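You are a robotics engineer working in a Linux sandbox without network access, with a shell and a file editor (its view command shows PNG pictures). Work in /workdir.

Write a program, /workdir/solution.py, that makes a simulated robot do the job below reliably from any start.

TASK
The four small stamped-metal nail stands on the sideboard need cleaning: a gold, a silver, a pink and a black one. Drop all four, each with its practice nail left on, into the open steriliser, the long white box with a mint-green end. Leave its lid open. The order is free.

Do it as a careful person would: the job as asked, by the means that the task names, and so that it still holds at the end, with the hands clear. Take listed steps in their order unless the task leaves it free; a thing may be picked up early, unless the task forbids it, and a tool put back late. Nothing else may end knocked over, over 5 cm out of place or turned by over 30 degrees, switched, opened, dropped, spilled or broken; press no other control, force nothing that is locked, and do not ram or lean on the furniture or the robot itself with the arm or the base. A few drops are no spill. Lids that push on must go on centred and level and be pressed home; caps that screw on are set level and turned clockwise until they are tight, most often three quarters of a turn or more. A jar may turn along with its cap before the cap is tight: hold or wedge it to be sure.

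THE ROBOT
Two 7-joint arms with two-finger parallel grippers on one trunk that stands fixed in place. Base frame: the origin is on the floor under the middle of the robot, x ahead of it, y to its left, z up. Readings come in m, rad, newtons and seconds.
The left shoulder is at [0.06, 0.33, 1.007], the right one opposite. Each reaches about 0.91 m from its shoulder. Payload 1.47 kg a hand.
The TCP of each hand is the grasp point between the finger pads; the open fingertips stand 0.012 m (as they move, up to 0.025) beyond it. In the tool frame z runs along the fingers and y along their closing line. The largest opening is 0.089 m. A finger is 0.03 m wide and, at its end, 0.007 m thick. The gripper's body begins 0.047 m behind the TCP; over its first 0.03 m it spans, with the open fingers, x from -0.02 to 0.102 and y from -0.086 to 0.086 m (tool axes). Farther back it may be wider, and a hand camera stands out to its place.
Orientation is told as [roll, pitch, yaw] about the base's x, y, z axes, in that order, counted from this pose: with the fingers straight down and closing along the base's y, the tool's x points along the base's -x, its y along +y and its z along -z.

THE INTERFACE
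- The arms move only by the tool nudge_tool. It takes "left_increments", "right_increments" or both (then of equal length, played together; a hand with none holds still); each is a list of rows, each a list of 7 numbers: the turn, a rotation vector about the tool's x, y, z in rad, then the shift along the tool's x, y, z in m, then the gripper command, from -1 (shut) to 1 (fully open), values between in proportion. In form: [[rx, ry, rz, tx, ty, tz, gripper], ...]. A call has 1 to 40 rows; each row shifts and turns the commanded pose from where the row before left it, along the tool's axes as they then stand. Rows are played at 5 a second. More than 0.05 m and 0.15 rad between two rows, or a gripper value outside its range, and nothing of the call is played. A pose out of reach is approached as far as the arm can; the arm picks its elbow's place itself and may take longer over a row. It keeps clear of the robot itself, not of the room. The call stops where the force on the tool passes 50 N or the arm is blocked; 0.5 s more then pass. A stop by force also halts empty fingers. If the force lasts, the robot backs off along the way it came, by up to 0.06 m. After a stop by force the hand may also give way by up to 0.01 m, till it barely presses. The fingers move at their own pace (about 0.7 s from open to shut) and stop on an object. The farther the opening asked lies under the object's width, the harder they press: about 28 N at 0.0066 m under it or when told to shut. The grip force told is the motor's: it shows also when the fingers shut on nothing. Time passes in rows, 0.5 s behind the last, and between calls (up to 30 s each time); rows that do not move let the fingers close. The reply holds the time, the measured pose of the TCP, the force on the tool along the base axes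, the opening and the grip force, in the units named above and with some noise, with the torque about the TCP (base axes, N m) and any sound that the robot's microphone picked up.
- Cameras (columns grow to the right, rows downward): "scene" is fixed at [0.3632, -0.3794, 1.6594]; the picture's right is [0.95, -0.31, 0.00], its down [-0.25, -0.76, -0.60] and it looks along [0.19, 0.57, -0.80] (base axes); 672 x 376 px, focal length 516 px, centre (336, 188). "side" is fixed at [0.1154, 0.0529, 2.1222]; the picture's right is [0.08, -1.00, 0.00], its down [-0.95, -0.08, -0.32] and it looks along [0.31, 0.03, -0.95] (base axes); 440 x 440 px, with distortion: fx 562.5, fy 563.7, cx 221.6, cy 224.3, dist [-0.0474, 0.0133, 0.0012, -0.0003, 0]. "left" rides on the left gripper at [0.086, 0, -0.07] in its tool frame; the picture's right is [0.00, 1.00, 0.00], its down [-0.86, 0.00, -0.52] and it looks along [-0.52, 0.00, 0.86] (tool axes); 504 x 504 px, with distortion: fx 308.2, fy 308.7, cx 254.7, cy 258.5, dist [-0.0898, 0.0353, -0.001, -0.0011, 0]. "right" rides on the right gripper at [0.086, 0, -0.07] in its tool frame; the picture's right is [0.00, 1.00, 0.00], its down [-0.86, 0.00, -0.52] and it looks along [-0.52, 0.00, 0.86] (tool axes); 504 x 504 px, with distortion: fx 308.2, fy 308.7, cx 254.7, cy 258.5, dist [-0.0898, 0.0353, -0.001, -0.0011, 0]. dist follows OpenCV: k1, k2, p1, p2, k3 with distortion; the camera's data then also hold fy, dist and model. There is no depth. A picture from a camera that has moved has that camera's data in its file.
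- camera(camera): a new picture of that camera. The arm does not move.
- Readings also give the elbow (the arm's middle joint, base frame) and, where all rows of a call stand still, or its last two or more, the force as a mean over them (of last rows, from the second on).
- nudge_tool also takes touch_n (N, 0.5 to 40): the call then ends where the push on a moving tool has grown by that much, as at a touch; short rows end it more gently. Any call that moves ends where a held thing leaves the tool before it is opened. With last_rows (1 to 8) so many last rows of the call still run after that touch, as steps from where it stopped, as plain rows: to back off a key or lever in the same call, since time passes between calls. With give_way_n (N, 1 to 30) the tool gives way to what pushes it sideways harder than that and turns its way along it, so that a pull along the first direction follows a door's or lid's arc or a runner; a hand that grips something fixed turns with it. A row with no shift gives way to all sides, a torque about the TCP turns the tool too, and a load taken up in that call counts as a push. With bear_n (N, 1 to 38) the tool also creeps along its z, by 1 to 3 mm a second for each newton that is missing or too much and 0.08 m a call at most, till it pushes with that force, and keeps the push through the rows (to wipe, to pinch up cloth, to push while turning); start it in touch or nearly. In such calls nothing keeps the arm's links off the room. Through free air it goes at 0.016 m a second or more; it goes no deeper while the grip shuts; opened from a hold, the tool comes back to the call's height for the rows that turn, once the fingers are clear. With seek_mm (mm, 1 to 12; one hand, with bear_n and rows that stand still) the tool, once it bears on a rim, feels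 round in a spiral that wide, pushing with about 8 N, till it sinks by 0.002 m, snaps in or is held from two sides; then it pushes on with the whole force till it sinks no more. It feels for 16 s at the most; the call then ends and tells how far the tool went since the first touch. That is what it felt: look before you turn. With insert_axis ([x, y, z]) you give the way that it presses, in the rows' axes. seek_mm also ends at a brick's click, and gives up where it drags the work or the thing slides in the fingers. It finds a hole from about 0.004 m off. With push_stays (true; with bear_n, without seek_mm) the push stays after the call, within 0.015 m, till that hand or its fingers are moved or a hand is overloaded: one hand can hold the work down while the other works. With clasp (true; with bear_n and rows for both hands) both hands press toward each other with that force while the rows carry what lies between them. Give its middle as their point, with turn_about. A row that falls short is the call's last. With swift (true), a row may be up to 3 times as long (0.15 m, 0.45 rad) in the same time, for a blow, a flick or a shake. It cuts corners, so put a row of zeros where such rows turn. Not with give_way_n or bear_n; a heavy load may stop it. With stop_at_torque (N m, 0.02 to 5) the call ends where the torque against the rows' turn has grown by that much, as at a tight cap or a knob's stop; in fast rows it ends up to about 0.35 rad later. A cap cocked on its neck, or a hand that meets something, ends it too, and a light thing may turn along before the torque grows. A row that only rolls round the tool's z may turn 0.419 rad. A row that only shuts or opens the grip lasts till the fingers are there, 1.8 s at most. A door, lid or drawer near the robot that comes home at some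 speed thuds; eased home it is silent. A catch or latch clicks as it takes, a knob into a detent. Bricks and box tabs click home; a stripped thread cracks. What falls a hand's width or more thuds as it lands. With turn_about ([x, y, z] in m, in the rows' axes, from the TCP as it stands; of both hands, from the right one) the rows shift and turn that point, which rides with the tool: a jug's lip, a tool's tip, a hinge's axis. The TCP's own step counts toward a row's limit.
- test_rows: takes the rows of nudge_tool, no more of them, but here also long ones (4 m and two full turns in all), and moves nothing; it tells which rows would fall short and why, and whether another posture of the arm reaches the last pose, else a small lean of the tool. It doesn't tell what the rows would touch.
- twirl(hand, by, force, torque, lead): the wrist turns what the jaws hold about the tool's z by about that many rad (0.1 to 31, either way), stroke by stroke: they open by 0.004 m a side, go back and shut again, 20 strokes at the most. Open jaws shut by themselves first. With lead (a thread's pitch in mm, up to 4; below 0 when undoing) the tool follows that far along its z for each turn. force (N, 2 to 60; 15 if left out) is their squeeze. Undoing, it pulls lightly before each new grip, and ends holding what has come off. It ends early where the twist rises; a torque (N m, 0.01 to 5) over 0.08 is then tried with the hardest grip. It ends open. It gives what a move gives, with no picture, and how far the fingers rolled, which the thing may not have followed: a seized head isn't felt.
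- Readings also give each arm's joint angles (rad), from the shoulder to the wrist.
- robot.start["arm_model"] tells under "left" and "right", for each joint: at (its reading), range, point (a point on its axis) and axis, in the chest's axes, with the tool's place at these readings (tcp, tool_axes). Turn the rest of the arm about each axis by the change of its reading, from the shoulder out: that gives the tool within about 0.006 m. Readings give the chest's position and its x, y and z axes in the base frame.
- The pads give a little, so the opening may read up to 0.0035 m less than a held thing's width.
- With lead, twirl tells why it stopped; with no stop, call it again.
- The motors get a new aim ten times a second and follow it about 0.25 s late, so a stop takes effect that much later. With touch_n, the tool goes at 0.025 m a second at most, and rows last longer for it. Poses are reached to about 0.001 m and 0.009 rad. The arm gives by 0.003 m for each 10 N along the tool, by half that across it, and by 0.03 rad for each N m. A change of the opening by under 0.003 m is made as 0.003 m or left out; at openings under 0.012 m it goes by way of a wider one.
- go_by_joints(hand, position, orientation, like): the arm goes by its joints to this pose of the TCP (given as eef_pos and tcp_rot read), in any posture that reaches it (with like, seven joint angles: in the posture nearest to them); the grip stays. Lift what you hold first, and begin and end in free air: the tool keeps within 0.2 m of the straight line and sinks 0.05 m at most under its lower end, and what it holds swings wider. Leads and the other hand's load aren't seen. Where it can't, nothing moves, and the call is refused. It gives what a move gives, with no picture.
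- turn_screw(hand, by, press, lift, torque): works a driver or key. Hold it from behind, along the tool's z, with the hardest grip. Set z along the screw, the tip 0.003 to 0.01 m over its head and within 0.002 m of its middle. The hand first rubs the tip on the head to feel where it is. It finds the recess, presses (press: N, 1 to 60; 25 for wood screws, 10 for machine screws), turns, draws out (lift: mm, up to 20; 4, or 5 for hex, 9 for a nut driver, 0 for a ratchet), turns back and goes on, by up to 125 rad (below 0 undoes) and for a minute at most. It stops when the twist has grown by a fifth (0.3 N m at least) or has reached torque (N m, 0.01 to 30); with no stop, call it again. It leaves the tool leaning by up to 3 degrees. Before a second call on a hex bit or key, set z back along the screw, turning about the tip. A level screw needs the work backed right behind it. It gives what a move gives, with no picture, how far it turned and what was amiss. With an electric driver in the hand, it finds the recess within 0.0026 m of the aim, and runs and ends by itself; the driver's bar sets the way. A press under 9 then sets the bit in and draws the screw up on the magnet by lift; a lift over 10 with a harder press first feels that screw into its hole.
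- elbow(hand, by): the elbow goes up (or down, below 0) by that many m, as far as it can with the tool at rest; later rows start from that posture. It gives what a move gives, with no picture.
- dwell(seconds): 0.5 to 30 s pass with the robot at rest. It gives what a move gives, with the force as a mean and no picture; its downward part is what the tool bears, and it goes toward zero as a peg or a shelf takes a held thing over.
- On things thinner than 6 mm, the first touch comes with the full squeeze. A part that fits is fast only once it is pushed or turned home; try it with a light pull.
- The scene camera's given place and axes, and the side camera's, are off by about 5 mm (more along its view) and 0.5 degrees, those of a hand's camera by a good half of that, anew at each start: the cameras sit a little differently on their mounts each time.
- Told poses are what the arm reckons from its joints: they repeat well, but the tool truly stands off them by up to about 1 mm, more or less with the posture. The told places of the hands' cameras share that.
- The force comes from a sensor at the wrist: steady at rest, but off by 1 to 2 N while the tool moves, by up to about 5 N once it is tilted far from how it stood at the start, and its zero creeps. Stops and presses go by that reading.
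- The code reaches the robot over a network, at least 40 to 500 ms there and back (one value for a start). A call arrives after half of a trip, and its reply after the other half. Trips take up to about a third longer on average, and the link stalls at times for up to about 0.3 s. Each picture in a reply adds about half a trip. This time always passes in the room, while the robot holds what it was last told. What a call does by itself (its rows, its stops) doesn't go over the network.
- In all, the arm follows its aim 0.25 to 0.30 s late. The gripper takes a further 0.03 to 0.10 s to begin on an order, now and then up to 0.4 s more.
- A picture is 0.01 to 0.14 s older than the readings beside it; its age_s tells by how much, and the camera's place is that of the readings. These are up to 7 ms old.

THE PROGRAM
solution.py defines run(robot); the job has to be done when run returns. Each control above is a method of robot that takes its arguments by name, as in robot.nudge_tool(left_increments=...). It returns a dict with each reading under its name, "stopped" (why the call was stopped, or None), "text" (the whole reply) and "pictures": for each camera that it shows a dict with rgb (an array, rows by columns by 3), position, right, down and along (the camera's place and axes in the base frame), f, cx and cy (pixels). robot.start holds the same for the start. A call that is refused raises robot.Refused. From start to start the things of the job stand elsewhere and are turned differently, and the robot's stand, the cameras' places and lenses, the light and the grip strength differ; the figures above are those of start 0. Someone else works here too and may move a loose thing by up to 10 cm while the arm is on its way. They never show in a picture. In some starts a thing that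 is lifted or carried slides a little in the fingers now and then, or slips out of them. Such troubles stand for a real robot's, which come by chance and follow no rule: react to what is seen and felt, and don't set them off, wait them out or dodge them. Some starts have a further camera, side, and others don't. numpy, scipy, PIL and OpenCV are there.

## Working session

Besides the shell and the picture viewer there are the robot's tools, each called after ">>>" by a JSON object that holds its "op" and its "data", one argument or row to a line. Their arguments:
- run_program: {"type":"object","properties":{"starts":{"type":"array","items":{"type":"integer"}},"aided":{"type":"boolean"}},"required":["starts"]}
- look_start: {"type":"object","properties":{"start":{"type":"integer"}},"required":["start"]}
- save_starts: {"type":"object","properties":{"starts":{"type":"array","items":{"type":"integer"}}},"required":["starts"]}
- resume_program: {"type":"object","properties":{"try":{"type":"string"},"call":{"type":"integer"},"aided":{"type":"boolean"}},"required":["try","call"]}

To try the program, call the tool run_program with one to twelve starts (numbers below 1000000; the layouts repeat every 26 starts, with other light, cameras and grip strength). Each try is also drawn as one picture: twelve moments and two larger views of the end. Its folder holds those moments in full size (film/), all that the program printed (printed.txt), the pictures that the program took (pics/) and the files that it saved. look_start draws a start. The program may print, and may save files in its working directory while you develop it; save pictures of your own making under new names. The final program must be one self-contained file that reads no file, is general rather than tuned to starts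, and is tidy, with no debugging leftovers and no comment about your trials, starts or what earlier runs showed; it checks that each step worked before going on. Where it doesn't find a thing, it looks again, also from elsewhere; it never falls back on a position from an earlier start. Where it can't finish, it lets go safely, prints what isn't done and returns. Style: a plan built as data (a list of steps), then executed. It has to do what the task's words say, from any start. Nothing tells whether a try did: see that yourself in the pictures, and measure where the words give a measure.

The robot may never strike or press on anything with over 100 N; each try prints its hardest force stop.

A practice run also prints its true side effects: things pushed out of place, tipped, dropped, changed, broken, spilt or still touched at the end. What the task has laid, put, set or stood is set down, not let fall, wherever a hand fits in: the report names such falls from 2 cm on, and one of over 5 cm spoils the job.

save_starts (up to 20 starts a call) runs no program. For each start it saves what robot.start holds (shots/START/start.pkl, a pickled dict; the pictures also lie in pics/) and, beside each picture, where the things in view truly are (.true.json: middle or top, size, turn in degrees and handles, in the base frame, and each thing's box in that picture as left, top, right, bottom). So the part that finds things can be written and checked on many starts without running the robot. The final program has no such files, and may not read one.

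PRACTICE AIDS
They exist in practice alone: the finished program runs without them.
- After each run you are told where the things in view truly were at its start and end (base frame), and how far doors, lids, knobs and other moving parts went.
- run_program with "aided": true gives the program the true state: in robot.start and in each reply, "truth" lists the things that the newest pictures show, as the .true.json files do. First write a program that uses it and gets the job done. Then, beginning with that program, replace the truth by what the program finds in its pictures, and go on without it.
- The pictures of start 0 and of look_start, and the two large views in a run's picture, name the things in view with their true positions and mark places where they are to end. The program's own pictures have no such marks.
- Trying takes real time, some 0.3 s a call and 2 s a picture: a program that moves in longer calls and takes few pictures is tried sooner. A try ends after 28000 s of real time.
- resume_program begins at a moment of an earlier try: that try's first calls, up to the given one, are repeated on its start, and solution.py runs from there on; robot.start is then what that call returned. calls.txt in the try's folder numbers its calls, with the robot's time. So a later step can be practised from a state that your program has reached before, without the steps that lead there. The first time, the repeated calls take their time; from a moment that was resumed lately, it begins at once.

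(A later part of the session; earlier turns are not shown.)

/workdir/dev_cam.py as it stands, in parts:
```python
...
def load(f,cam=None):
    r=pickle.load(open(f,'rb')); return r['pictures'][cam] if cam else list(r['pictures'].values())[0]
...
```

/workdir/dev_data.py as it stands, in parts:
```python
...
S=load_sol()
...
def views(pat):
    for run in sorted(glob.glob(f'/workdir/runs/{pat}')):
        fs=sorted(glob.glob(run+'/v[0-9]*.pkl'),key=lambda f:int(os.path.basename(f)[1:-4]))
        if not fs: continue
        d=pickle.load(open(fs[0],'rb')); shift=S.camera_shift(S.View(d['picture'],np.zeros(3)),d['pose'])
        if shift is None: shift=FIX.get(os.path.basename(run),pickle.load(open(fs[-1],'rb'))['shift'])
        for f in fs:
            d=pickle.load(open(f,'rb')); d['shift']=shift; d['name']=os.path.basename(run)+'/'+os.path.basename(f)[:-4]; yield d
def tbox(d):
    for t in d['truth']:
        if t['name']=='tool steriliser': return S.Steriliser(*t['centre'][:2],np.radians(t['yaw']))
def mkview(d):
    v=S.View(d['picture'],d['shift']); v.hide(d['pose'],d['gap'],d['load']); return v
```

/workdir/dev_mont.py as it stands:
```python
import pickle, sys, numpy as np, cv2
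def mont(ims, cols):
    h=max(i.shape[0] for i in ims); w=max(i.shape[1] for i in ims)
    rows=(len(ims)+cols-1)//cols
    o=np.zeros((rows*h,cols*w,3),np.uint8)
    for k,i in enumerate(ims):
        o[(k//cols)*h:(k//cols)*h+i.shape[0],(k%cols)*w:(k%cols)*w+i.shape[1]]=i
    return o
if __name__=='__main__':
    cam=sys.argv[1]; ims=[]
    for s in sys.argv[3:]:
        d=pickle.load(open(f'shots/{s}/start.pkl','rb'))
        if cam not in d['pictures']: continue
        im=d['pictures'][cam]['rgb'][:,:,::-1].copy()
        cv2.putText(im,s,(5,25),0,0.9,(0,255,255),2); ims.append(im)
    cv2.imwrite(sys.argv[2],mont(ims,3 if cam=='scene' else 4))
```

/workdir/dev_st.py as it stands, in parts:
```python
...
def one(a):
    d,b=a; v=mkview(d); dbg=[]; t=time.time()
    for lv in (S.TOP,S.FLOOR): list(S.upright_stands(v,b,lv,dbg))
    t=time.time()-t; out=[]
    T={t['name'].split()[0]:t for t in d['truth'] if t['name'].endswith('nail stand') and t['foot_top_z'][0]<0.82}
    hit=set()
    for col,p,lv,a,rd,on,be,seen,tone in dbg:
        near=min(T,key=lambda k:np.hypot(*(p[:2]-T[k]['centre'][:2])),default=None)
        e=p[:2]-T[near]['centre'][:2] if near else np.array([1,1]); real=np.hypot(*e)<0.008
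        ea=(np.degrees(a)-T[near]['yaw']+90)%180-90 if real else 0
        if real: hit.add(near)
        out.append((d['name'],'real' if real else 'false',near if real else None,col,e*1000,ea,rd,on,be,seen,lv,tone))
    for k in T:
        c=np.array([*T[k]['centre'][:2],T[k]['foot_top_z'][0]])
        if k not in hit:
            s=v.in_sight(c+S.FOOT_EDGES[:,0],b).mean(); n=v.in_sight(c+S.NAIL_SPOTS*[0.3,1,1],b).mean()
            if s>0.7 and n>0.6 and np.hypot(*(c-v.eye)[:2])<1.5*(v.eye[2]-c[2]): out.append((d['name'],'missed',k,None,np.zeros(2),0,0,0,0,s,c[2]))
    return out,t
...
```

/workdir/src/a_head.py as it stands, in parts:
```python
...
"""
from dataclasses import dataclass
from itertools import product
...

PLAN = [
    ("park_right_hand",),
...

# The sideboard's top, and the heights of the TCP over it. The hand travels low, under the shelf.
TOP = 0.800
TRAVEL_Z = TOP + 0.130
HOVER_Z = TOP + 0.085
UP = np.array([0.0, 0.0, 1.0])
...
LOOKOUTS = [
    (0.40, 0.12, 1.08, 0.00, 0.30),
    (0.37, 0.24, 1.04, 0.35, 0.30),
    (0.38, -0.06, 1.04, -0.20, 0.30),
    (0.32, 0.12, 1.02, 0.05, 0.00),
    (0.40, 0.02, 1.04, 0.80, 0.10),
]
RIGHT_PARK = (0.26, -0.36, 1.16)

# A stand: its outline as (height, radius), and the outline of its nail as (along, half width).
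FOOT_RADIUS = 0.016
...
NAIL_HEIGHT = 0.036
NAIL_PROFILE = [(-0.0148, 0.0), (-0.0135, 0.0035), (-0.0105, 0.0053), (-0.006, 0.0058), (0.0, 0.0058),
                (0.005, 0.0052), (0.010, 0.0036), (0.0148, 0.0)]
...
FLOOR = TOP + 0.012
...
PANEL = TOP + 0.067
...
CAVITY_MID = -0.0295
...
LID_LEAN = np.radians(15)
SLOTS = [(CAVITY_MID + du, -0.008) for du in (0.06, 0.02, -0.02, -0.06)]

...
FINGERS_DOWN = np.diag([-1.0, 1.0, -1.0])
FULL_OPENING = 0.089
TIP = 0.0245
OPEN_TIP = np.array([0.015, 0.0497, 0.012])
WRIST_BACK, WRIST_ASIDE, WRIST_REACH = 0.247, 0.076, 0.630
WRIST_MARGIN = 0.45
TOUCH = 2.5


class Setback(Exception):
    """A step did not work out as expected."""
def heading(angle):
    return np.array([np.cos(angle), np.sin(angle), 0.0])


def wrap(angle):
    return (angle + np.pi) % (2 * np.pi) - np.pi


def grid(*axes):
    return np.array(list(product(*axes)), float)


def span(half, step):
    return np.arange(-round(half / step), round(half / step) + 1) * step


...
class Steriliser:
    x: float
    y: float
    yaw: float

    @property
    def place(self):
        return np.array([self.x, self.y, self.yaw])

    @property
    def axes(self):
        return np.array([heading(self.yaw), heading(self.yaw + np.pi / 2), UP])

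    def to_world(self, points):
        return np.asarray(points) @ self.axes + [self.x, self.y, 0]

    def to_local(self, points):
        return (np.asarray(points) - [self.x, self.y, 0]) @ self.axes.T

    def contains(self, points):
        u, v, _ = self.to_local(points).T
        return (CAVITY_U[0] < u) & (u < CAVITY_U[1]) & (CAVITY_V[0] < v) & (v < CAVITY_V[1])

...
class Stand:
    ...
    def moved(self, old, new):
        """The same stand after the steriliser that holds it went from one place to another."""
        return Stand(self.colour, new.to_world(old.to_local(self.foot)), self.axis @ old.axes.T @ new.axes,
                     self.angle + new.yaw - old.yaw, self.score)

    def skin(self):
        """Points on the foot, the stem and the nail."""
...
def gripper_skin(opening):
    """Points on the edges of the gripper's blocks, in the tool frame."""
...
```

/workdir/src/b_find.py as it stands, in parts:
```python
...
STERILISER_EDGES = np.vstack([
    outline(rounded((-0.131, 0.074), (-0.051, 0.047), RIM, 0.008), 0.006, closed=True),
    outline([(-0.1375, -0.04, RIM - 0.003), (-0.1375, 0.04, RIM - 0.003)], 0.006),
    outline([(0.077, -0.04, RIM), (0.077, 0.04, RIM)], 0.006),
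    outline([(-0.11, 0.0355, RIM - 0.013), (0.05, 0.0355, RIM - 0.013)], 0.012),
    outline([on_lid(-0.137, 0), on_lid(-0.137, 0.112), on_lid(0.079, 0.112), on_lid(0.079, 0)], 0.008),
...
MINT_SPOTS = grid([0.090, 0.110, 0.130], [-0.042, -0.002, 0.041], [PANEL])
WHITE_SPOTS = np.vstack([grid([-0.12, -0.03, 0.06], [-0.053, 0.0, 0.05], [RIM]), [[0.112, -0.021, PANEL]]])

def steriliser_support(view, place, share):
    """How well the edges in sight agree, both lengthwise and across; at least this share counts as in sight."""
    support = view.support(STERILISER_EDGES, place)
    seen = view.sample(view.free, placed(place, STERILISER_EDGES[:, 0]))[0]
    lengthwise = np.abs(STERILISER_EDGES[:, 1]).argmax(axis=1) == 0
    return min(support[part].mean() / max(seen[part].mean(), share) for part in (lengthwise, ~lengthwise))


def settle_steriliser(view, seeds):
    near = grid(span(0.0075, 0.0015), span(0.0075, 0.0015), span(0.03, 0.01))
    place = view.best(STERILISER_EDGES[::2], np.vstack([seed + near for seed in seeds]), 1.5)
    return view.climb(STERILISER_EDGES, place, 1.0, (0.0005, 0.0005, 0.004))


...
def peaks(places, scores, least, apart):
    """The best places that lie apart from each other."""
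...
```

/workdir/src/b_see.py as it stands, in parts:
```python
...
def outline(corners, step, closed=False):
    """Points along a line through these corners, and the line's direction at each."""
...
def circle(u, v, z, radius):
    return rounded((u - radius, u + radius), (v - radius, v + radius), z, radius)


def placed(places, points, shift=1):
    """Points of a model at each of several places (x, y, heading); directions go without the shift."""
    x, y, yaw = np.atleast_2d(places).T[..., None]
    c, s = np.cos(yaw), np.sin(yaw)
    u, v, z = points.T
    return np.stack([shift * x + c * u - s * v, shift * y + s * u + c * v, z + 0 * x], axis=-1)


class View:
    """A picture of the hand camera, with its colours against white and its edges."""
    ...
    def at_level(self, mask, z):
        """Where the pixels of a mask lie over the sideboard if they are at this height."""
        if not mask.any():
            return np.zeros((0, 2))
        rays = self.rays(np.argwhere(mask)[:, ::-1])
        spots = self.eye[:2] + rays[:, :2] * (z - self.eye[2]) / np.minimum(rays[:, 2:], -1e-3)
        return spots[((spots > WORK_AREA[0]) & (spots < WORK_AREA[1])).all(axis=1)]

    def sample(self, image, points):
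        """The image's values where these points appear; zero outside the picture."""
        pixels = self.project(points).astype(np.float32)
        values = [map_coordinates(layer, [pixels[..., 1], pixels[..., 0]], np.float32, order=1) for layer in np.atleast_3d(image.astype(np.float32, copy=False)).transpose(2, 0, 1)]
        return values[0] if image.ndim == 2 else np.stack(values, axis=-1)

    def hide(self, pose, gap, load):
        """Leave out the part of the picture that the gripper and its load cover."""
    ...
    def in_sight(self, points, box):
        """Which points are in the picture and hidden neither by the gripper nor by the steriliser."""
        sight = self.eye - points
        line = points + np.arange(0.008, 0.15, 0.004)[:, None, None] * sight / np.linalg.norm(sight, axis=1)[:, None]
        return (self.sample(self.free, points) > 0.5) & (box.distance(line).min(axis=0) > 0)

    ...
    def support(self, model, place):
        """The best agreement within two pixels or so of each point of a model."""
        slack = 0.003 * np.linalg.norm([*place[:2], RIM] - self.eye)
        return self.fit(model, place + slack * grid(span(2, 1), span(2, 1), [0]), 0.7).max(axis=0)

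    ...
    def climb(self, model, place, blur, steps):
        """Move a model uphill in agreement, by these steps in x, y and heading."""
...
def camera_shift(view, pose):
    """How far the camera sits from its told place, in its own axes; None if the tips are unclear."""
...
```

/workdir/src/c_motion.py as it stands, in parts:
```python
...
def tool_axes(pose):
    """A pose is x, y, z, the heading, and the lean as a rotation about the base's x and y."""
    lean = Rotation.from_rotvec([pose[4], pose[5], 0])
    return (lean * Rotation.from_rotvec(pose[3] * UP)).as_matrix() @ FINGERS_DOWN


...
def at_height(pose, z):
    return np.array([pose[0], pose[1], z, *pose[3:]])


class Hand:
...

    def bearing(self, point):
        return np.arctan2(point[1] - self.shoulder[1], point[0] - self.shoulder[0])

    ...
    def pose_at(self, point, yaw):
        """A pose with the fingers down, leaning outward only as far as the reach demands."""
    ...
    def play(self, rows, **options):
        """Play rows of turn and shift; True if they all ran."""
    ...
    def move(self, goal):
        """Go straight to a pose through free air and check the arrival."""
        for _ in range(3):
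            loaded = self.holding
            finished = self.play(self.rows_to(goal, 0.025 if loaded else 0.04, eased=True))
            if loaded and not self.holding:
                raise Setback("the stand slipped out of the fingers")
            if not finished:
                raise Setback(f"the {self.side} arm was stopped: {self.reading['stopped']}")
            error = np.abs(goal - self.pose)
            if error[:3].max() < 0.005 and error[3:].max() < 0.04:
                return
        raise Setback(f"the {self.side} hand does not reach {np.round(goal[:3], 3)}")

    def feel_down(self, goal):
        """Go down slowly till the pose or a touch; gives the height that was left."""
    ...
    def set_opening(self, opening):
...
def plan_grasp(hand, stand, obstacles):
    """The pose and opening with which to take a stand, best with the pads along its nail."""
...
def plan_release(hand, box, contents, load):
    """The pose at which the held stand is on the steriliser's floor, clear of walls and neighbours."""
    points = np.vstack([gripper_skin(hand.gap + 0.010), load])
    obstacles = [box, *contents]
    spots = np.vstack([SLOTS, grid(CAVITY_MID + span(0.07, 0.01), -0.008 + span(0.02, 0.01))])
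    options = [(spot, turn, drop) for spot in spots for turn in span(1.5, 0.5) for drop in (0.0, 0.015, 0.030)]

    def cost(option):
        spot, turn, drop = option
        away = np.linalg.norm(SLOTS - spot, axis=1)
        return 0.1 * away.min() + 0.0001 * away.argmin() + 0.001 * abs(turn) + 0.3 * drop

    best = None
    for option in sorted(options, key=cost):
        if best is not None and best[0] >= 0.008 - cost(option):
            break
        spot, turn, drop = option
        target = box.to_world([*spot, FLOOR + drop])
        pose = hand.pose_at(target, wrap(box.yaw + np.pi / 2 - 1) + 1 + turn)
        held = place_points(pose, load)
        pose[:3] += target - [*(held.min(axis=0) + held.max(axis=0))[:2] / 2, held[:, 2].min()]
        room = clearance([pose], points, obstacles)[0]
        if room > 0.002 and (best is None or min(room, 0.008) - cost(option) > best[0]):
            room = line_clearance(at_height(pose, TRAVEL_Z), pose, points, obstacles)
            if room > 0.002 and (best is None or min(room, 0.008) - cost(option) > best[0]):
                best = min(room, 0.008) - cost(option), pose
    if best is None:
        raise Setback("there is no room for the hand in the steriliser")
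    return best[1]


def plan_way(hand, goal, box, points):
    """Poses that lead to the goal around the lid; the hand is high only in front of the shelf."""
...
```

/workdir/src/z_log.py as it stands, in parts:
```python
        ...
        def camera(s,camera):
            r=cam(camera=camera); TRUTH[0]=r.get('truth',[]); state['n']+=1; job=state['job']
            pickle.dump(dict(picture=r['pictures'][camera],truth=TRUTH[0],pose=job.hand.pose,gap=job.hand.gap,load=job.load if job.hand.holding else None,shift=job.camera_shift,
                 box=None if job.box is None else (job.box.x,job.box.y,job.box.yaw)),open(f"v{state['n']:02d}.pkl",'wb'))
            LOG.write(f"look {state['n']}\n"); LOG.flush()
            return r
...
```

```bash
cd /workdir; grep -n "row 17" runs/007_*/log.txt | cut -c1-150; for r in runs/007_*; do echo $r; grep -B1 "gap 0.02[01]" $r/log.txt | grep "gap 0.011" | awk '{printf "%s %s %s %s | ", $2,$3,$4,$10}'; echo; done; grep -h "row 17" runs/007_*/calls.txt | head -3
```

```text
runs/007_start11/log.txt:49:67.3 [0.5992, 0.1842, 0.8607] [0.0, -0.002, 0.18] F[0.2, 0.2, 0.8] gap 0.0113 27.8 j7 -2.704 elb [0.2178, 0.2859, 1.2559] 
runs/007_start19/log.txt:28:48.2 [0.5856, 0.1353, 0.8568] [0.002, -0.004, 0.093] F[0.2, -0.1, 0.8] gap 0.0112 28.1 j7 -2.773 elb [0.208, 0.2511, 1.252
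runs/007_start19/log.txt:75:109.5 [0.6669, 0.2363, 0.8564] [0.004, -0.003, 0.298] F[-0.1, -0.1, 1.0] gap 0.0112 28.1 j7 -2.852 elb [0.2579, 0.2518, 1.
runs/007_start4/log.txt:73:107.0 [0.6097, 0.1766, 0.8566] [-0.004, 0.001, 0.175] F[0.4, -0.1, 0.5] gap 0.0112 27.9 j7 -2.791 elb [0.222, 0.259, 1.2471
runs/007_start4/log.txt:97:141.1 [0.6313, 0.3037, 0.8557] [-0.002, 0.002, 1.321] F[0.0, 0.3, 0.9] gap 0.0112 28.2 j7 -1.974 elb [0.234, 0.2671, 1.2401
runs/007_start11
[0.6106, 0.1037, 0.8518] -0.6] | [0.5994, 0.1838, 0.8607] 0.5] | [0.6031, 0.1429, 0.8522] -0.9] | [0.5929, 0.2225, 0.8513] -0.5] | 
runs/007_start15
[0.5238, 0.1346, 0.8518] -0.3] | [0.5072, 0.213, 0.8531] -0.2] | [0.5312, 0.0954, 0.8516] 0.4] | [0.5155, 0.1736, 0.8531] -0.4] | 
runs/007_start18
[0.6787, 0.0004, 0.8534] -0.2] | [0.6006, -0.0116, 0.8531] -0.5] | [0.5614, -0.0159, 0.8528] -0.3] | [0.6403, -0.0063, 0.8519] -0.5] | 
runs/007_start19
[0.5858, 0.1352, 0.8568] 0.8] | [0.6336, 0.1976, 0.8518] -0.2] | [0.6672, 0.2364, 0.8564] 1.2] | [0.6102, 0.1672, 0.8535] -0.1] | 
runs/007_start2
[0.6899, 0.1659, 0.8517] -0.3] | [0.6854, 0.1256, 0.8524] -0.2] | [0.6957, 0.2137, 0.8516] 0.5] | [0.6992, 0.2533, 0.8526] 0.1] | 
runs/007_start4
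[0.6153, 0.2165, 0.8529] 0.0] | [0.6253, 0.2647, 0.8516] -0.1] | [0.61, 0.1765, 0.8565] 0.9] | [0.6313, 0.3037, 0.8557] 0.9] | 
runs/007_start5
[0.7117, 0.0591, 0.8547] -0.3] | [0.7014, 0.1361, 0.8525] -0.2] | [0.6946, 0.1755, 0.8536] 0.1] | [0.7057, 0.0974, 0.854] -0.3] | 
```

```bash
cd /workdir; cat > /tmp/t7.py <<'E'
import sys; sys.path.insert(0,'/workdir')
from dev_data import *
from dev_mont import mont
ims=[]
for run in ['007_start11','007_start19','007_start4']:
    for n in (5,6,10,11,15,16,20,21):
        d=pickle.load(open(f'/workdir/runs/{run}/v{n:02d}.pkl','rb')); im=cv2.resize(d['picture']['rgb'][245:405,195:315,::-1],None,fx=2,fy=2); cv2.putText(im,f'{run[4:]}/{n}',(3,15),0,0.5,(0,255,255)); ims.append(im)
        T=[t for t in d['truth'] if t['name'].endswith('stand') and t['foot_top_z'][0]>0.83]
        if T: print(run,n,np.round((np.array(T[0]['centre'])-d['pose'][:3])@S.tool_axes(d['pose'])*1000,1),T[0]['tilt'])
cv2.imwrite('/workdir/view/a.png',mont(ims,8))
E
python /tmp/t7.py
```

```text
007_start11 5 [ 0.  -0.9 21. ] 0
007_start11 6 [-0.9 -0.7 21.3] 0
007_start11 10 [ 1.4 -0.5 30.3] 2
007_start11 11 [ 0.5 -1.1 30. ] 2
007_start11 15 [-1.2 -1.3 21.3] 0
007_start11 16 [-1.  -0.4 21.1] 0
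007_start11 20 [ 0.2 -1.2 21.3] 0
007_start11 21 [-0.  -0.8 21.4] 1
007_start19 5 [ 0.3  0.4 27.1] 0
007_start19 6 [ 0.8 -0.2 26.3] 0
007_start19 10 [-0.3  0.1 21.6] 0
007_start19 11 [-0.4  0.6 21. ] 0
007_start19 15 [ 0.4  0.4 26.1] 1
007_start19 16 [ 0.1  0.4 26.4] 1
007_start19 20 [ 0.2 -0.1 21.3] 0
007_start19 21 [ 0.7  0.3 22. ] 0
007_start4 5 [-1.3 -0.9 21.2] 1
007_start4 6 [-2.3 -0.5 22. ] 1
007_start4 10 [ 0.4 -0.8 21.3] 0
007_start4 11 [ 0.  -1.2 20.5] 0
007_start4 15 [-0.4 -0.8 21.6] 0
007_start4 16 [-0.4 -0.4 26.6] 1
007_start4 20 [-2.  -0.6 25.9] 1
007_start4 21 [-1.7 -0.5 25.4] 1
```

View /workdir/view/a.png

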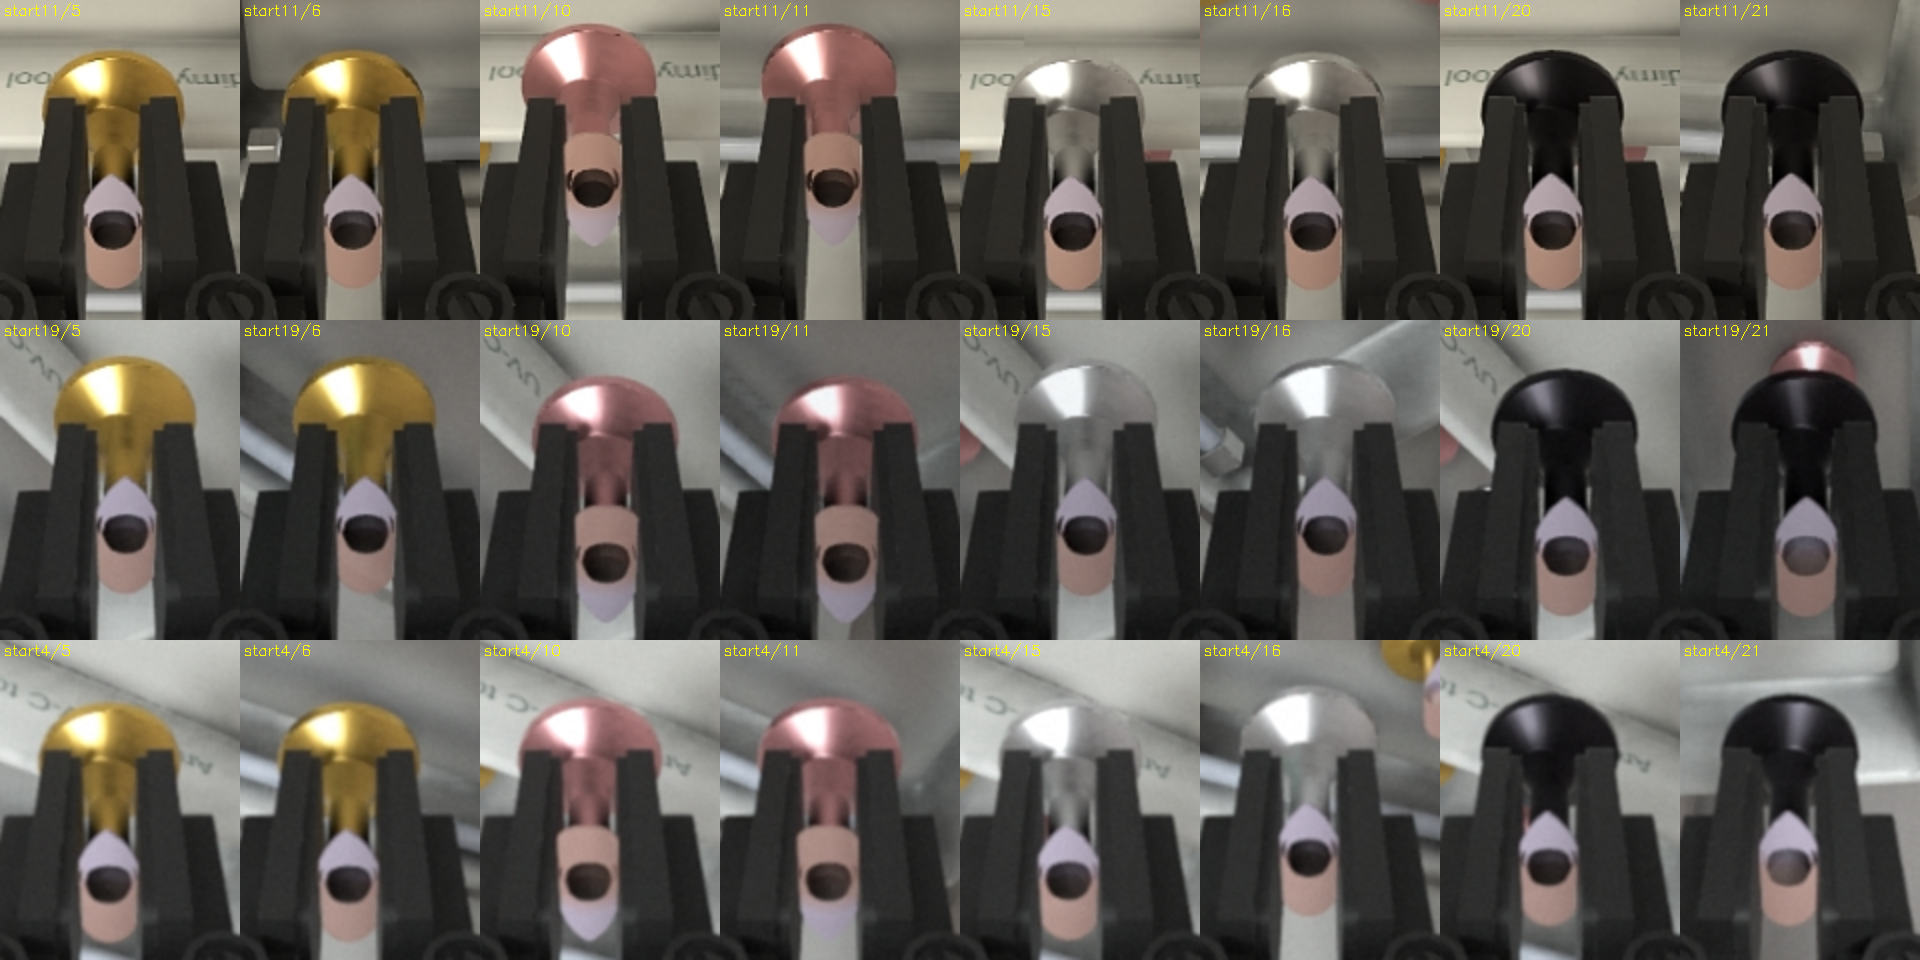

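```bash
cd /workdir; python - <<'E'
s=open('src/b_find.py').read()
old=s[s.index("def settle_steriliser"):]
new='''def settle_steriliser(view, seed):
    near = grid(span(0.0075, 0.0015), span(0.0075, 0.0015), span(0.03, 0.01))
    place = view.best(STERILISER_EDGES[::2], seed + near, 1.5)
    return view.climb(STERILISER_EDGES, place, 1.0, (0.0005, 0.0005, 0.004))


def steriliser_seeds(view):
    """Rough places of the steriliser that put its green end on the green in the picture."""
    mint = view.at_level(view.mint, PANEL - 0.015)
    if len(mint) < 150:
        return []
    places = grid(span(0.048, 0.008), span(0.048, 0.008), np.radians(np.arange(-180, 180, 3)))
    places[:, :2] += np.median(mint, axis=0) - placed(places * [0, 0, 1], MINT_SPOTS).mean(axis=1)[:, :2]
    greenness = view.sample(2 * view.mint - view.free, placed(places, MINT_SPOTS)).mean(axis=1)
    greenness -= view.sample(view.mint, placed(places, WHITE_SPOTS)).mean(axis=1)
    likely = np.argsort(-greenness)[:5000]
    merit = view.fit(STERILISER_EDGES[::3], places[likely], 4.0).mean(axis=1) + 0.03 * greenness[likely]
    return [view.climb(STERILISER_EDGES, place, 4.0, (0.003, 0.003, 0.02))
            for place in peaks(places[likely], merit, 0.012)[:4]]


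def find_steriliser(view, known):
    """The steriliser as the picture shows it; the known one if only a part shows and agrees; else None."""
    places = [] if known is None else [settle_steriliser(view, known.place)]
    if not places or steriliser_support(view, places[0]) < 0.45:
        places += [settle_steriliser(view, seed) for seed in steriliser_seeds(view)]
    supports = [steriliser_support(view, place) for place in places]
    if places and max(supports) > 0.32:
        x, y, yaw = places[np.argmax(supports)]
        return Steriliser(x, y, wrap(yaw))
    return known if known and steriliser_support(view, places[0], share=0.1) > 0.32 else None


FOOT_EDGES = outline(circle(0, 0, 0.002, FOOT_RADIUS), 0.003, closed=True)
FOOT_SPOTS = outline(circle(0, 0, 0.006, 0.012), 0.002, closed=True)[:, 0]
NAIL_EDGES = outline([(along, side * half, NAIL_HEIGHT) for side in (1, -1) for along, half in NAIL_PROFILE[::side]], 0.002)
NAIL_SPOTS = grid([-0.011, -0.008, -0.005, 0.005, 0.008, 0.011], [-0.002, 0, 0.002], [NAIL_HEIGHT])
BESIDE_NAIL = grid(span(0.012, 0.004), [-0.010, 0.010], [NAIL_HEIGHT])


def colour_of(view, points):
    """The colour of the metal at these points, leaving out those that a nail covers."""
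    tones = view.sample(view.tone, points)[view.sample(view.nail, points) < 0.7]
    if len(tones) < 4:
        return None
    red, green, blue = np.median(tones, axis=0)
    if red < -0.95:
        return "black"
    if blue - green < -0.25:
        return "gold"
    return "pink" if red - green > 0.14 else "silver"


def nail_places(view, box, level, height):
    """Places over which the picture may show a nail at this height; far, slanting sights are left out."""
    nails = cv2.dilate((view.nail > 0.6).astype(np.uint8), np.ones((7, 7)))
    cells = np.unique(np.round(view.at_level(nails, level + height) / 0.002), axis=0) * 0.002
    places = np.column_stack([cells, np.zeros(len(cells))])
    steep = np.linalg.norm(cells - view.eye[:2], axis=1) < 1.8 * (view.eye[2] - level)
    return places[steep & (box.contains(places) == (level == FLOOR))]


def upright_stands(view, box, level, debug=None):
    """Stands that stand at this level: a round foot with a nail over its middle."""
    lift = level * UP
    foot_edges, nail_edges = (model + [lift, 0 * lift] for model in (FOOT_EDGES, NAIL_EDGES))
    places = nail_places(view, box, level, NAIL_HEIGHT)
    for place in peaks(places, view.fit(foot_edges, places, 1.5).mean(axis=1), 0.010):
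        place = view.climb(foot_edges, place, 1.0, (0.0004, 0.0004, 0))
        seen = view.in_sight(placed(place, foot_edges[:, 0])[0], box)
        roundness = view.support(foot_edges, place)[seen].sum() / max(seen.sum(), 0.75 * len(seen))
        turns = place + grid(span(0.0015, 0.0015), span(0.0015, 0.0015), np.radians(np.arange(0, 360, 5)))
        on_nail, beside = (view.sample(view.nail, placed(turns, spots + lift)).mean(axis=1)
                           for spots in (NAIL_SPOTS, BESIDE_NAIL))
        best = np.argmax(on_nail - beside + view.fit(nail_edges, turns, 1.0).mean(axis=1))
        contrast = on_nail[best] - beside[best]
        metal = placed(place, FOOT_SPOTS + lift)[0]
        colour = colour_of(view, metal[view.in_sight(metal, box)])
        if colour and seen.mean() > 0.5 and roundness > 0.2 and contrast > 0.55:
            yield Stand(colour, np.array([*place[:2], level]), UP, turns[best, 2], 2 * roundness + contrast)


def find_stands(view, box):
    """The clearest stand of each colour; no two of them share a place."""
    candidates = [stand for level in (TOP, FLOOR) for stand in upright_stands(view, box, level)]
    stands = {}
    for stand in sorted(candidates, key=lambda stand: -stand.score):
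        if all(np.linalg.norm(stand.foot - other.foot) > 0.024 for other in stands.values()):
            stands.setdefault(stand.colour, stand)
    return stands


'''
s=s.replace(old,new).replace("def steriliser_support(view, place, share):","def steriliser_support(view, place, share=0.4):")
s=s.replace('''def steriliser_support(''','''def peaks(places, scores, apart):
    """The best places that lie apart from each other, best first."""
    found = []
    while len(places) and len(found) < 24:
        found.append(places[np.argmax(scores)])
        far = np.linalg.norm((places - found[-1])[:, :2], axis=1) > apart
        places, scores = places[far], scores[far]
    return found


def steriliser_support(''',1)
open('src/b_find.py','w').write(s)
E
cat > dev_st.py <<'E'
import sys,time,collections
from dev_data import *
from multiprocessing import Pool
cv2.setNumThreads(1)
def one(a):
    d,b=a; v=mkview(d); t=time.time(); F=S.find_stands(v,b); t=time.time()-t; out=[]
    T={t['name'].split()[0]:t for t in d['truth'] if t['name'].endswith('nail stand') and t['foot_top_z'][0]<0.82}
    for c,s in F.items():
        if c not in T: out.append((d['name'],c,'no truth',s.foot.round(3),round(s.score,2),s.upright)); continue
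        e=(s.skin().min(0)+s.skin().max(0))[:2]/2-T[c]['centre'][:2]; up=T[c]['tilt']<20
        ea=(np.degrees(s.angle)-T[c]['yaw']+90)%180-90 if up else 0
        out.append((d['name'],c,'ok' if np.hypot(*e)<0.0065 and abs(ea)<15 and up==s.upright else 'BAD',(e*1000).round(1),round(s.score,2),s.upright,round(ea)))
    for k in T:
        c=np.array([*T[k]['centre'][:2],T[k]['foot_top_z'][0]])
        if k not in F:
            s=v.in_sight(c+S.FOOT_EDGES[:,0],b).mean(); n=v.in_sight(c+S.NAIL_SPOTS,b).mean()
            if s>0.7 and n>0.8 and np.hypot(*(c-v.eye)[:2])<1.7*(v.eye[2]-c[2]): out.append((d['name'],k,'missed',round(s,2),T[k]['tilt'],c[2]))
    return out,t
jobs=[];b=None
for d in views(sys.argv[1]):
    b=tbox(d) or b; jobs.append((d,b))
res=Pool(2).map(one,jobs); print('time',np.mean([r[1] for r in res])); R=[x for r in res for x in r[0]]
print(collections.Counter(r[2] for r in R))
for up in (True,False):
    ok=[r for r in R if r[2]=='ok' and r[5]==up]
    if ok: print('upright' if up else 'lying',len(ok),'score pct',np.percentile([r[4] for r in ok],[0,1,5,50]).round(2),'err sd',np.std([r[3] for r in ok],axis=0).round(1))
for r in R:
    if r[2]!='ok': print(*r)
E
export OMP_NUM_THREADS=1 OPENBLAS_NUM_THREADS=1; python dev_st.py '00[67]*'
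```

```text
time 0.2785700093144956
Counter({'ok': 375, 'BAD': 6, 'missed': 1})
upright 375 score pct [1.31 1.44 1.56 1.82] err sd [1.2 1.6]
007_start11/v03 black BAD [ 3.2 -7.2] 1.2 True -5
007_start19/v03 black BAD [ -0.8 -11.2] 1.69 True -5
007_start19/v04 silver BAD [-0.8 -7.6] 1.7 True 0
007_start19/v21 gold missed 1.0 0 0.812
007_start4/v03 black BAD [-0.8 -7.2] 1.91 True 0
007_start5/v03 black BAD [ 0.4 -7.2] 1.86 True -5
007_start5/v04 silver BAD [-0.4 -6.8] 1.67 True 0
```

```bash
cd /workdir; cat > src/d_job.py <<'E'
# ---------------------------------------------------------------- the steps of the job

class Job:
    def __init__(self, robot):
        self.robot = robot
        self.hand = Hand(robot, "left")
        self.camera_shift = np.zeros(3)
        self.box = None
        self.stands = {}
        self.load = np.zeros((0, 3))
        self.source = None

    def is_in(self, colour):
        return colour in self.stands and self.box.contains(self.stands[colour].foot)

    def picture(self):
        return View(self.robot.camera(camera="left")["pictures"]["left"], self.camera_shift)

    def look(self):
        """Update the places of the steriliser and the stands; gives the steriliser and stands just seen."""
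        view = self.picture()
        view.hide(self.hand.pose, self.hand.gap, self.load if self.hand.holding else None)
        box = find_steriliser(view, self.box)
        if box is not None:
            for colour in filter(self.is_in, COLOURS):
                self.stands[colour] = self.stands[colour].moved(self.box, box)
            self.box = box
        seen = {} if self.box is None else find_stands(view, self.box)
        self.stands.update(seen)
        return box, seen

    def rise(self):
        if self.hand.pose[2] < TRAVEL_Z - 0.01:
            self.hand.move(at_height(self.hand.pose, TRAVEL_Z))

    def travel(self, goal):
        self.rise()
        points = gripper_skin(max(self.hand.gap, self.hand.opening))
        if self.hand.holding:
            points = np.vstack([points, self.load])
        for pose in plan_way(self.hand, goal, self.box, points):
            self.hand.move(pose)

    def recover(self):
        """After a setback: open fingers that hold nothing, and come up to the travelling height."""
        self.hand.play([np.zeros(6)] * 3)
        if self.hand.opening == 0 and not self.hand.holding:
            self.hand.set_opening(NARROW_OPENING)
        self.rise()

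    def lookouts(self):
        poses = [self.hand.pose_at(np.array(lookout[:3]), lookout[3]) for lookout in LOOKOUTS]
        return [np.array([*pose[:4], *(lookout[4] * heading(pose[3] - np.pi / 2)[:2])])
                for pose, lookout in zip(poses, LOOKOUTS)]

    def facing_steriliser(self, along=0.0, before=0.0):
        """A pose that looks into the steriliser, so far along it from its middle and so far before it."""
        yaw = self.hand.pose_at(self.box.to_world([CAVITY_MID + along, -before, TRAVEL_Z]), self.box.facing)[3]
        aside = before * np.tan(np.clip(yaw - self.box.facing, -0.8, 0.8))
        return self.hand.pose_at(self.box.to_world([CAVITY_MID + along + aside, -before, TRAVEL_Z]), self.box.facing)

    def tour(self, poses):
        """Go to each of these poses in turn and yield there; one that can't be reached is left out."""
        for pose in poses:
            try:
                self.travel(pose)
            except Setback as setback:
                print(f"Looking elsewhere: {setback}.")
                self.recover()
            else:
                yield pose

    def park_right_hand(self):
        right = Hand(self.robot, "right")
        start = right.pose
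        yaw = start[3] + right.bearing(RIGHT_PARK) - right.bearing(start)
        right.move(np.array([*RIGHT_PARK, yaw, 0, 0]))

    def calibrate_camera(self):
        """Measure where the hand camera really sits, from the open fingertips in its picture."""
        for _ in self.tour(self.lookouts()):
            shift = camera_shift(self.picture(), self.hand.pose)
            if shift is not None:
                self.camera_shift = shift
                break
        else:
            print("The fingertips were not made out; the camera is used as it is told.")
        self.hand.set_opening(NARROW_OPENING)

    def locate_steriliser(self):
        nearby = [] if self.box is None else [self.facing_steriliser(along, STANDOFF) for along in (0.07, -0.07)]
        for _ in self.tour(nearby + self.lookouts()):
            if self.look()[0] is not None:
                return
        raise Setback("the steriliser was not found")

    def search(self, colour):
        """Look for a stand from here, from the lookouts and from above the steriliser."""
        self.stands.pop(colour, None)
        self.rise()
        if colour in self.look()[1]:
            return
        first, *others = self.lookouts()
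        for poses in (lambda: [first], lambda: [self.facing_steriliser(along) for along in (0, 0.06, -0.06)],
                      lambda: others):
            for _ in self.tour(poses()):
                if colour in self.look()[1]:
                    return
        raise Setback(f"the {colour} stand was not found")

    def aim_at(self, colour):
        """Plan the grasp of a stand; the fingers go to its opening with the next move."""
        others = [stand for name, stand in self.stands.items() if name != colour]
        pose, self.hand.opening = plan_grasp(self.hand, self.stands[colour], [self.box, *others])
        return pose

    def pick_up(self, colour):
        hand = self.hand
        self.travel(at_height(self.aim_at(colour), TRAVEL_Z))
        for _ in range(6):
            if colour not in self.look()[1]:
                self.search(colour)
            if self.is_in(colour):
                return
            pose = self.aim_at(colour)
            error = np.abs(at_height(pose, HOVER_Z) - hand.pose)
            if error[:3].max() < 0.005 and error[3] < 0.2:
                break
            if error[:2].max() > 0.01 or error[3] > 0.2:
                self.travel(at_height(pose, TRAVEL_Z))
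            else:
                hand.move(at_height(pose, HOVER_Z))
        else:
            raise Setback(f"the {colour} stand does not stay in one place")
        hand.move(at_height(pose, HOVER_Z - 0.012))
        if hand.feel_down(pose) > 0.005:
            raise Setback(f"the fingers met something above the {colour} stand")
        hand.set_opening(0)
        if not hand.holding:
            raise Setback(f"the fingers shut beside the {colour} stand")
        self.source = hand.pose
        self.load = (self.stands.pop(colour).skin() - hand.pose[:3]) @ tool_axes(hand.pose)
        self.rise()

    def set_down(self, colour):
        hand = self.hand
        self.travel(self.facing_steriliser(before=STANDOFF))
        for _ in range(6):
            if self.look()[0] is None:
                self.locate_steriliser()
            hand.check_hold()
            contents = [self.stands[name] for name in filter(self.is_in, COLOURS)]
            pose = plan_release(hand, self.box, contents, self.load)
            error = np.abs(at_height(pose, TRAVEL_Z) - hand.pose)
            if error[:3].max() < 0.007 and error[3] < 0.1:
                break
            self.travel(at_height(pose, TRAVEL_Z))
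        else:
            raise Setback("the steriliser does not stay in one place")
        hand.move(at_height(pose, TRAVEL_Z - 0.008))
        left = hand.feel_down(pose)
        hand.check_hold()
        if left > 0.022:
            raise Setback(f"the {colour} stand met something above the steriliser's floor")
        hand.set_opening(hand.gap + RELEASE)
        self.rise()

    def put_in(self, colour):
        """Bring one stand into the steriliser and see it there; start afresh after a setback."""
        for _ in range(7):
            try:
                if not self.hand.holding and colour not in self.stands:
                    self.search(colour)
                if not self.hand.holding and not self.is_in(colour):
                    self.pick_up(colour)
                if self.hand.holding:
                    self.set_down(colour)
                    self.travel(self.facing_steriliser())
                    self.look()
                if self.is_in(colour):
                    return
            except Setback as setback:
                print(f"Trying again: {setback}.")
                self.recover()
        raise Setback(f"the {colour} stand could not be put in")

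    def take_stock(self):
        """Look into the steriliser, and forget the stands that don't show there with their nails."""
        self.travel(self.facing_steriliser())
        self.stands = self.look()[1]

    def let_go(self):
        """Put a stand that is still in the hand back where it was taken, or else down here."""
        if self.hand.holding:
            next(self.tour([at_height(self.source, TRAVEL_Z)]), None)
        if self.hand.holding:
            self.hand.feel_down(at_height(self.hand.pose, self.source[2]))
            self.hand.set_opening(self.hand.gap + RELEASE)
        self.recover()

    def withdraw(self):
        self.travel(self.hand.pose_at(np.array(LEFT_PARK[:3]), LEFT_PARK[3]))


def attempt(job, step):
    try:
        getattr(job, step.action)(*step.arguments)
    except (Setback, job.robot.Refused) as setback:
        print(f"The step {step.action} failed: {setback}.")
        return False
    return True


def run(robot):
    job = Job(robot)
    for step in PLAN:
        if not attempt(job, step):
            attempt(job, Step("let_go"))
            if step.vital:
                break
    missing = [colour for colour in COLOURS if not job.is_in(colour)]
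    for colour in missing:
        print(f"Not done: the {colour} stand was not seen in the steriliser with its nail on.")
    if not missing:
        print("All four stands are in the steriliser, with their nails on.")
E
python - <<'E'
s=open('/workdir/src/a_head.py').read()
old=s[s.index("PLAN = ["):s.index("# The sideboard's top")]
new='''Step = namedtuple("Step", "action arguments vital", defaults=((), False))

COLOURS = ("gold", "pink", "silver", "black")
FILL = [Step("put_in", (colour,)) for colour in COLOURS]
PLAN = [
    Step("park_right_hand"),
    Step("calibrate_camera"),
    Step("locate_steriliser", vital=True),
    *FILL,
    Step("take_stock"),
    *FILL,  # this round only fetches what the stock-taking has missed
    Step("withdraw"),
]

'''
s=s.replace(old,new).replace("from dataclasses","from collections import namedtuple\nfrom dataclasses")
s=s.replace("RIGHT_PARK = (0.26, -0.36, 1.16)\n","RIGHT_PARK = (0.26, -0.36, 1.16)\nLEFT_PARK = (0.38, 0.15, 1.02, 0.8)\n")
s=s.replace("for du in (0.06, 0.02, -0.02, -0.06)]","for du in (0.066, 0.022, -0.022, -0.066)]\nSTANDOFF = 0.09")
s=s.replace("FULL_OPENING = 0.089\n","FULL_OPENING = 0.089\nNARROW_OPENING = 0.016\nRELEASE = 0.010\n")
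s=s.replace('''    @property
    def axes(self):
        return np.array([heading(self.yaw)''','''    @property
    def facing(self):
        """The heading that looks across the opening at the lid."""
        return wrap(self.yaw + np.pi / 2 - 1) + 1

    @property
    def axes(self):
        return np.array([heading(self.yaw)''')
open('/workdir/src/a_head.py','w').write(s)
s=open('/workdir/src/c_motion.py').read()
s=s.replace("wrap(box.yaw + np.pi / 2 - 1) + 1 + turn","box.facing + turn").replace("hand.gap + 0.010","hand.gap + RELEASE")
s=s.replace('''            if loaded and not self.holding:
                raise Setback("the stand slipped out of the fingers")
''','''            if loaded:
                self.check_hold()
''')
s=s.replace('''    def bearing(self''','''    def check_hold(self):
        if not self.holding:
            raise Setback("the stand slipped out of the fingers")

    def bearing(self''')
s=s.replace("0.008 - cost(option)","ENOUGH_ROOM - cost(option)").replace("min(room, 0.008)","min(room, ENOUGH_ROOM)")
open('/workdir/src/c_motion.py','w').write(s)
s=open('/workdir/src/a_head.py').read()
s=s.replace("TOUCH = 2.5\n","TOUCH = 2.5\nENOUGH_ROOM = 0.006\n"); open('/workdir/src/a_head.py','w').write(s)
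E
cat > build.sh <<'E'
cd /workdir/src
case $1 in
 final) cat a_head.py b_see.py b_find.py c_motion.py d_job.py > ../solution.py;;
 log) cat a_head.py b_see.py b_find.py c_motion.py d_job.py z_log.py > ../solution.py;;
 *) cat a_head.py b_see.py b_find.py c_motion.py d_job.py z_log.py $1 > ../solution.py;;
esac
python -m py_compile ../solution.py
E
sh build.sh log
```

```text
(no output)
```

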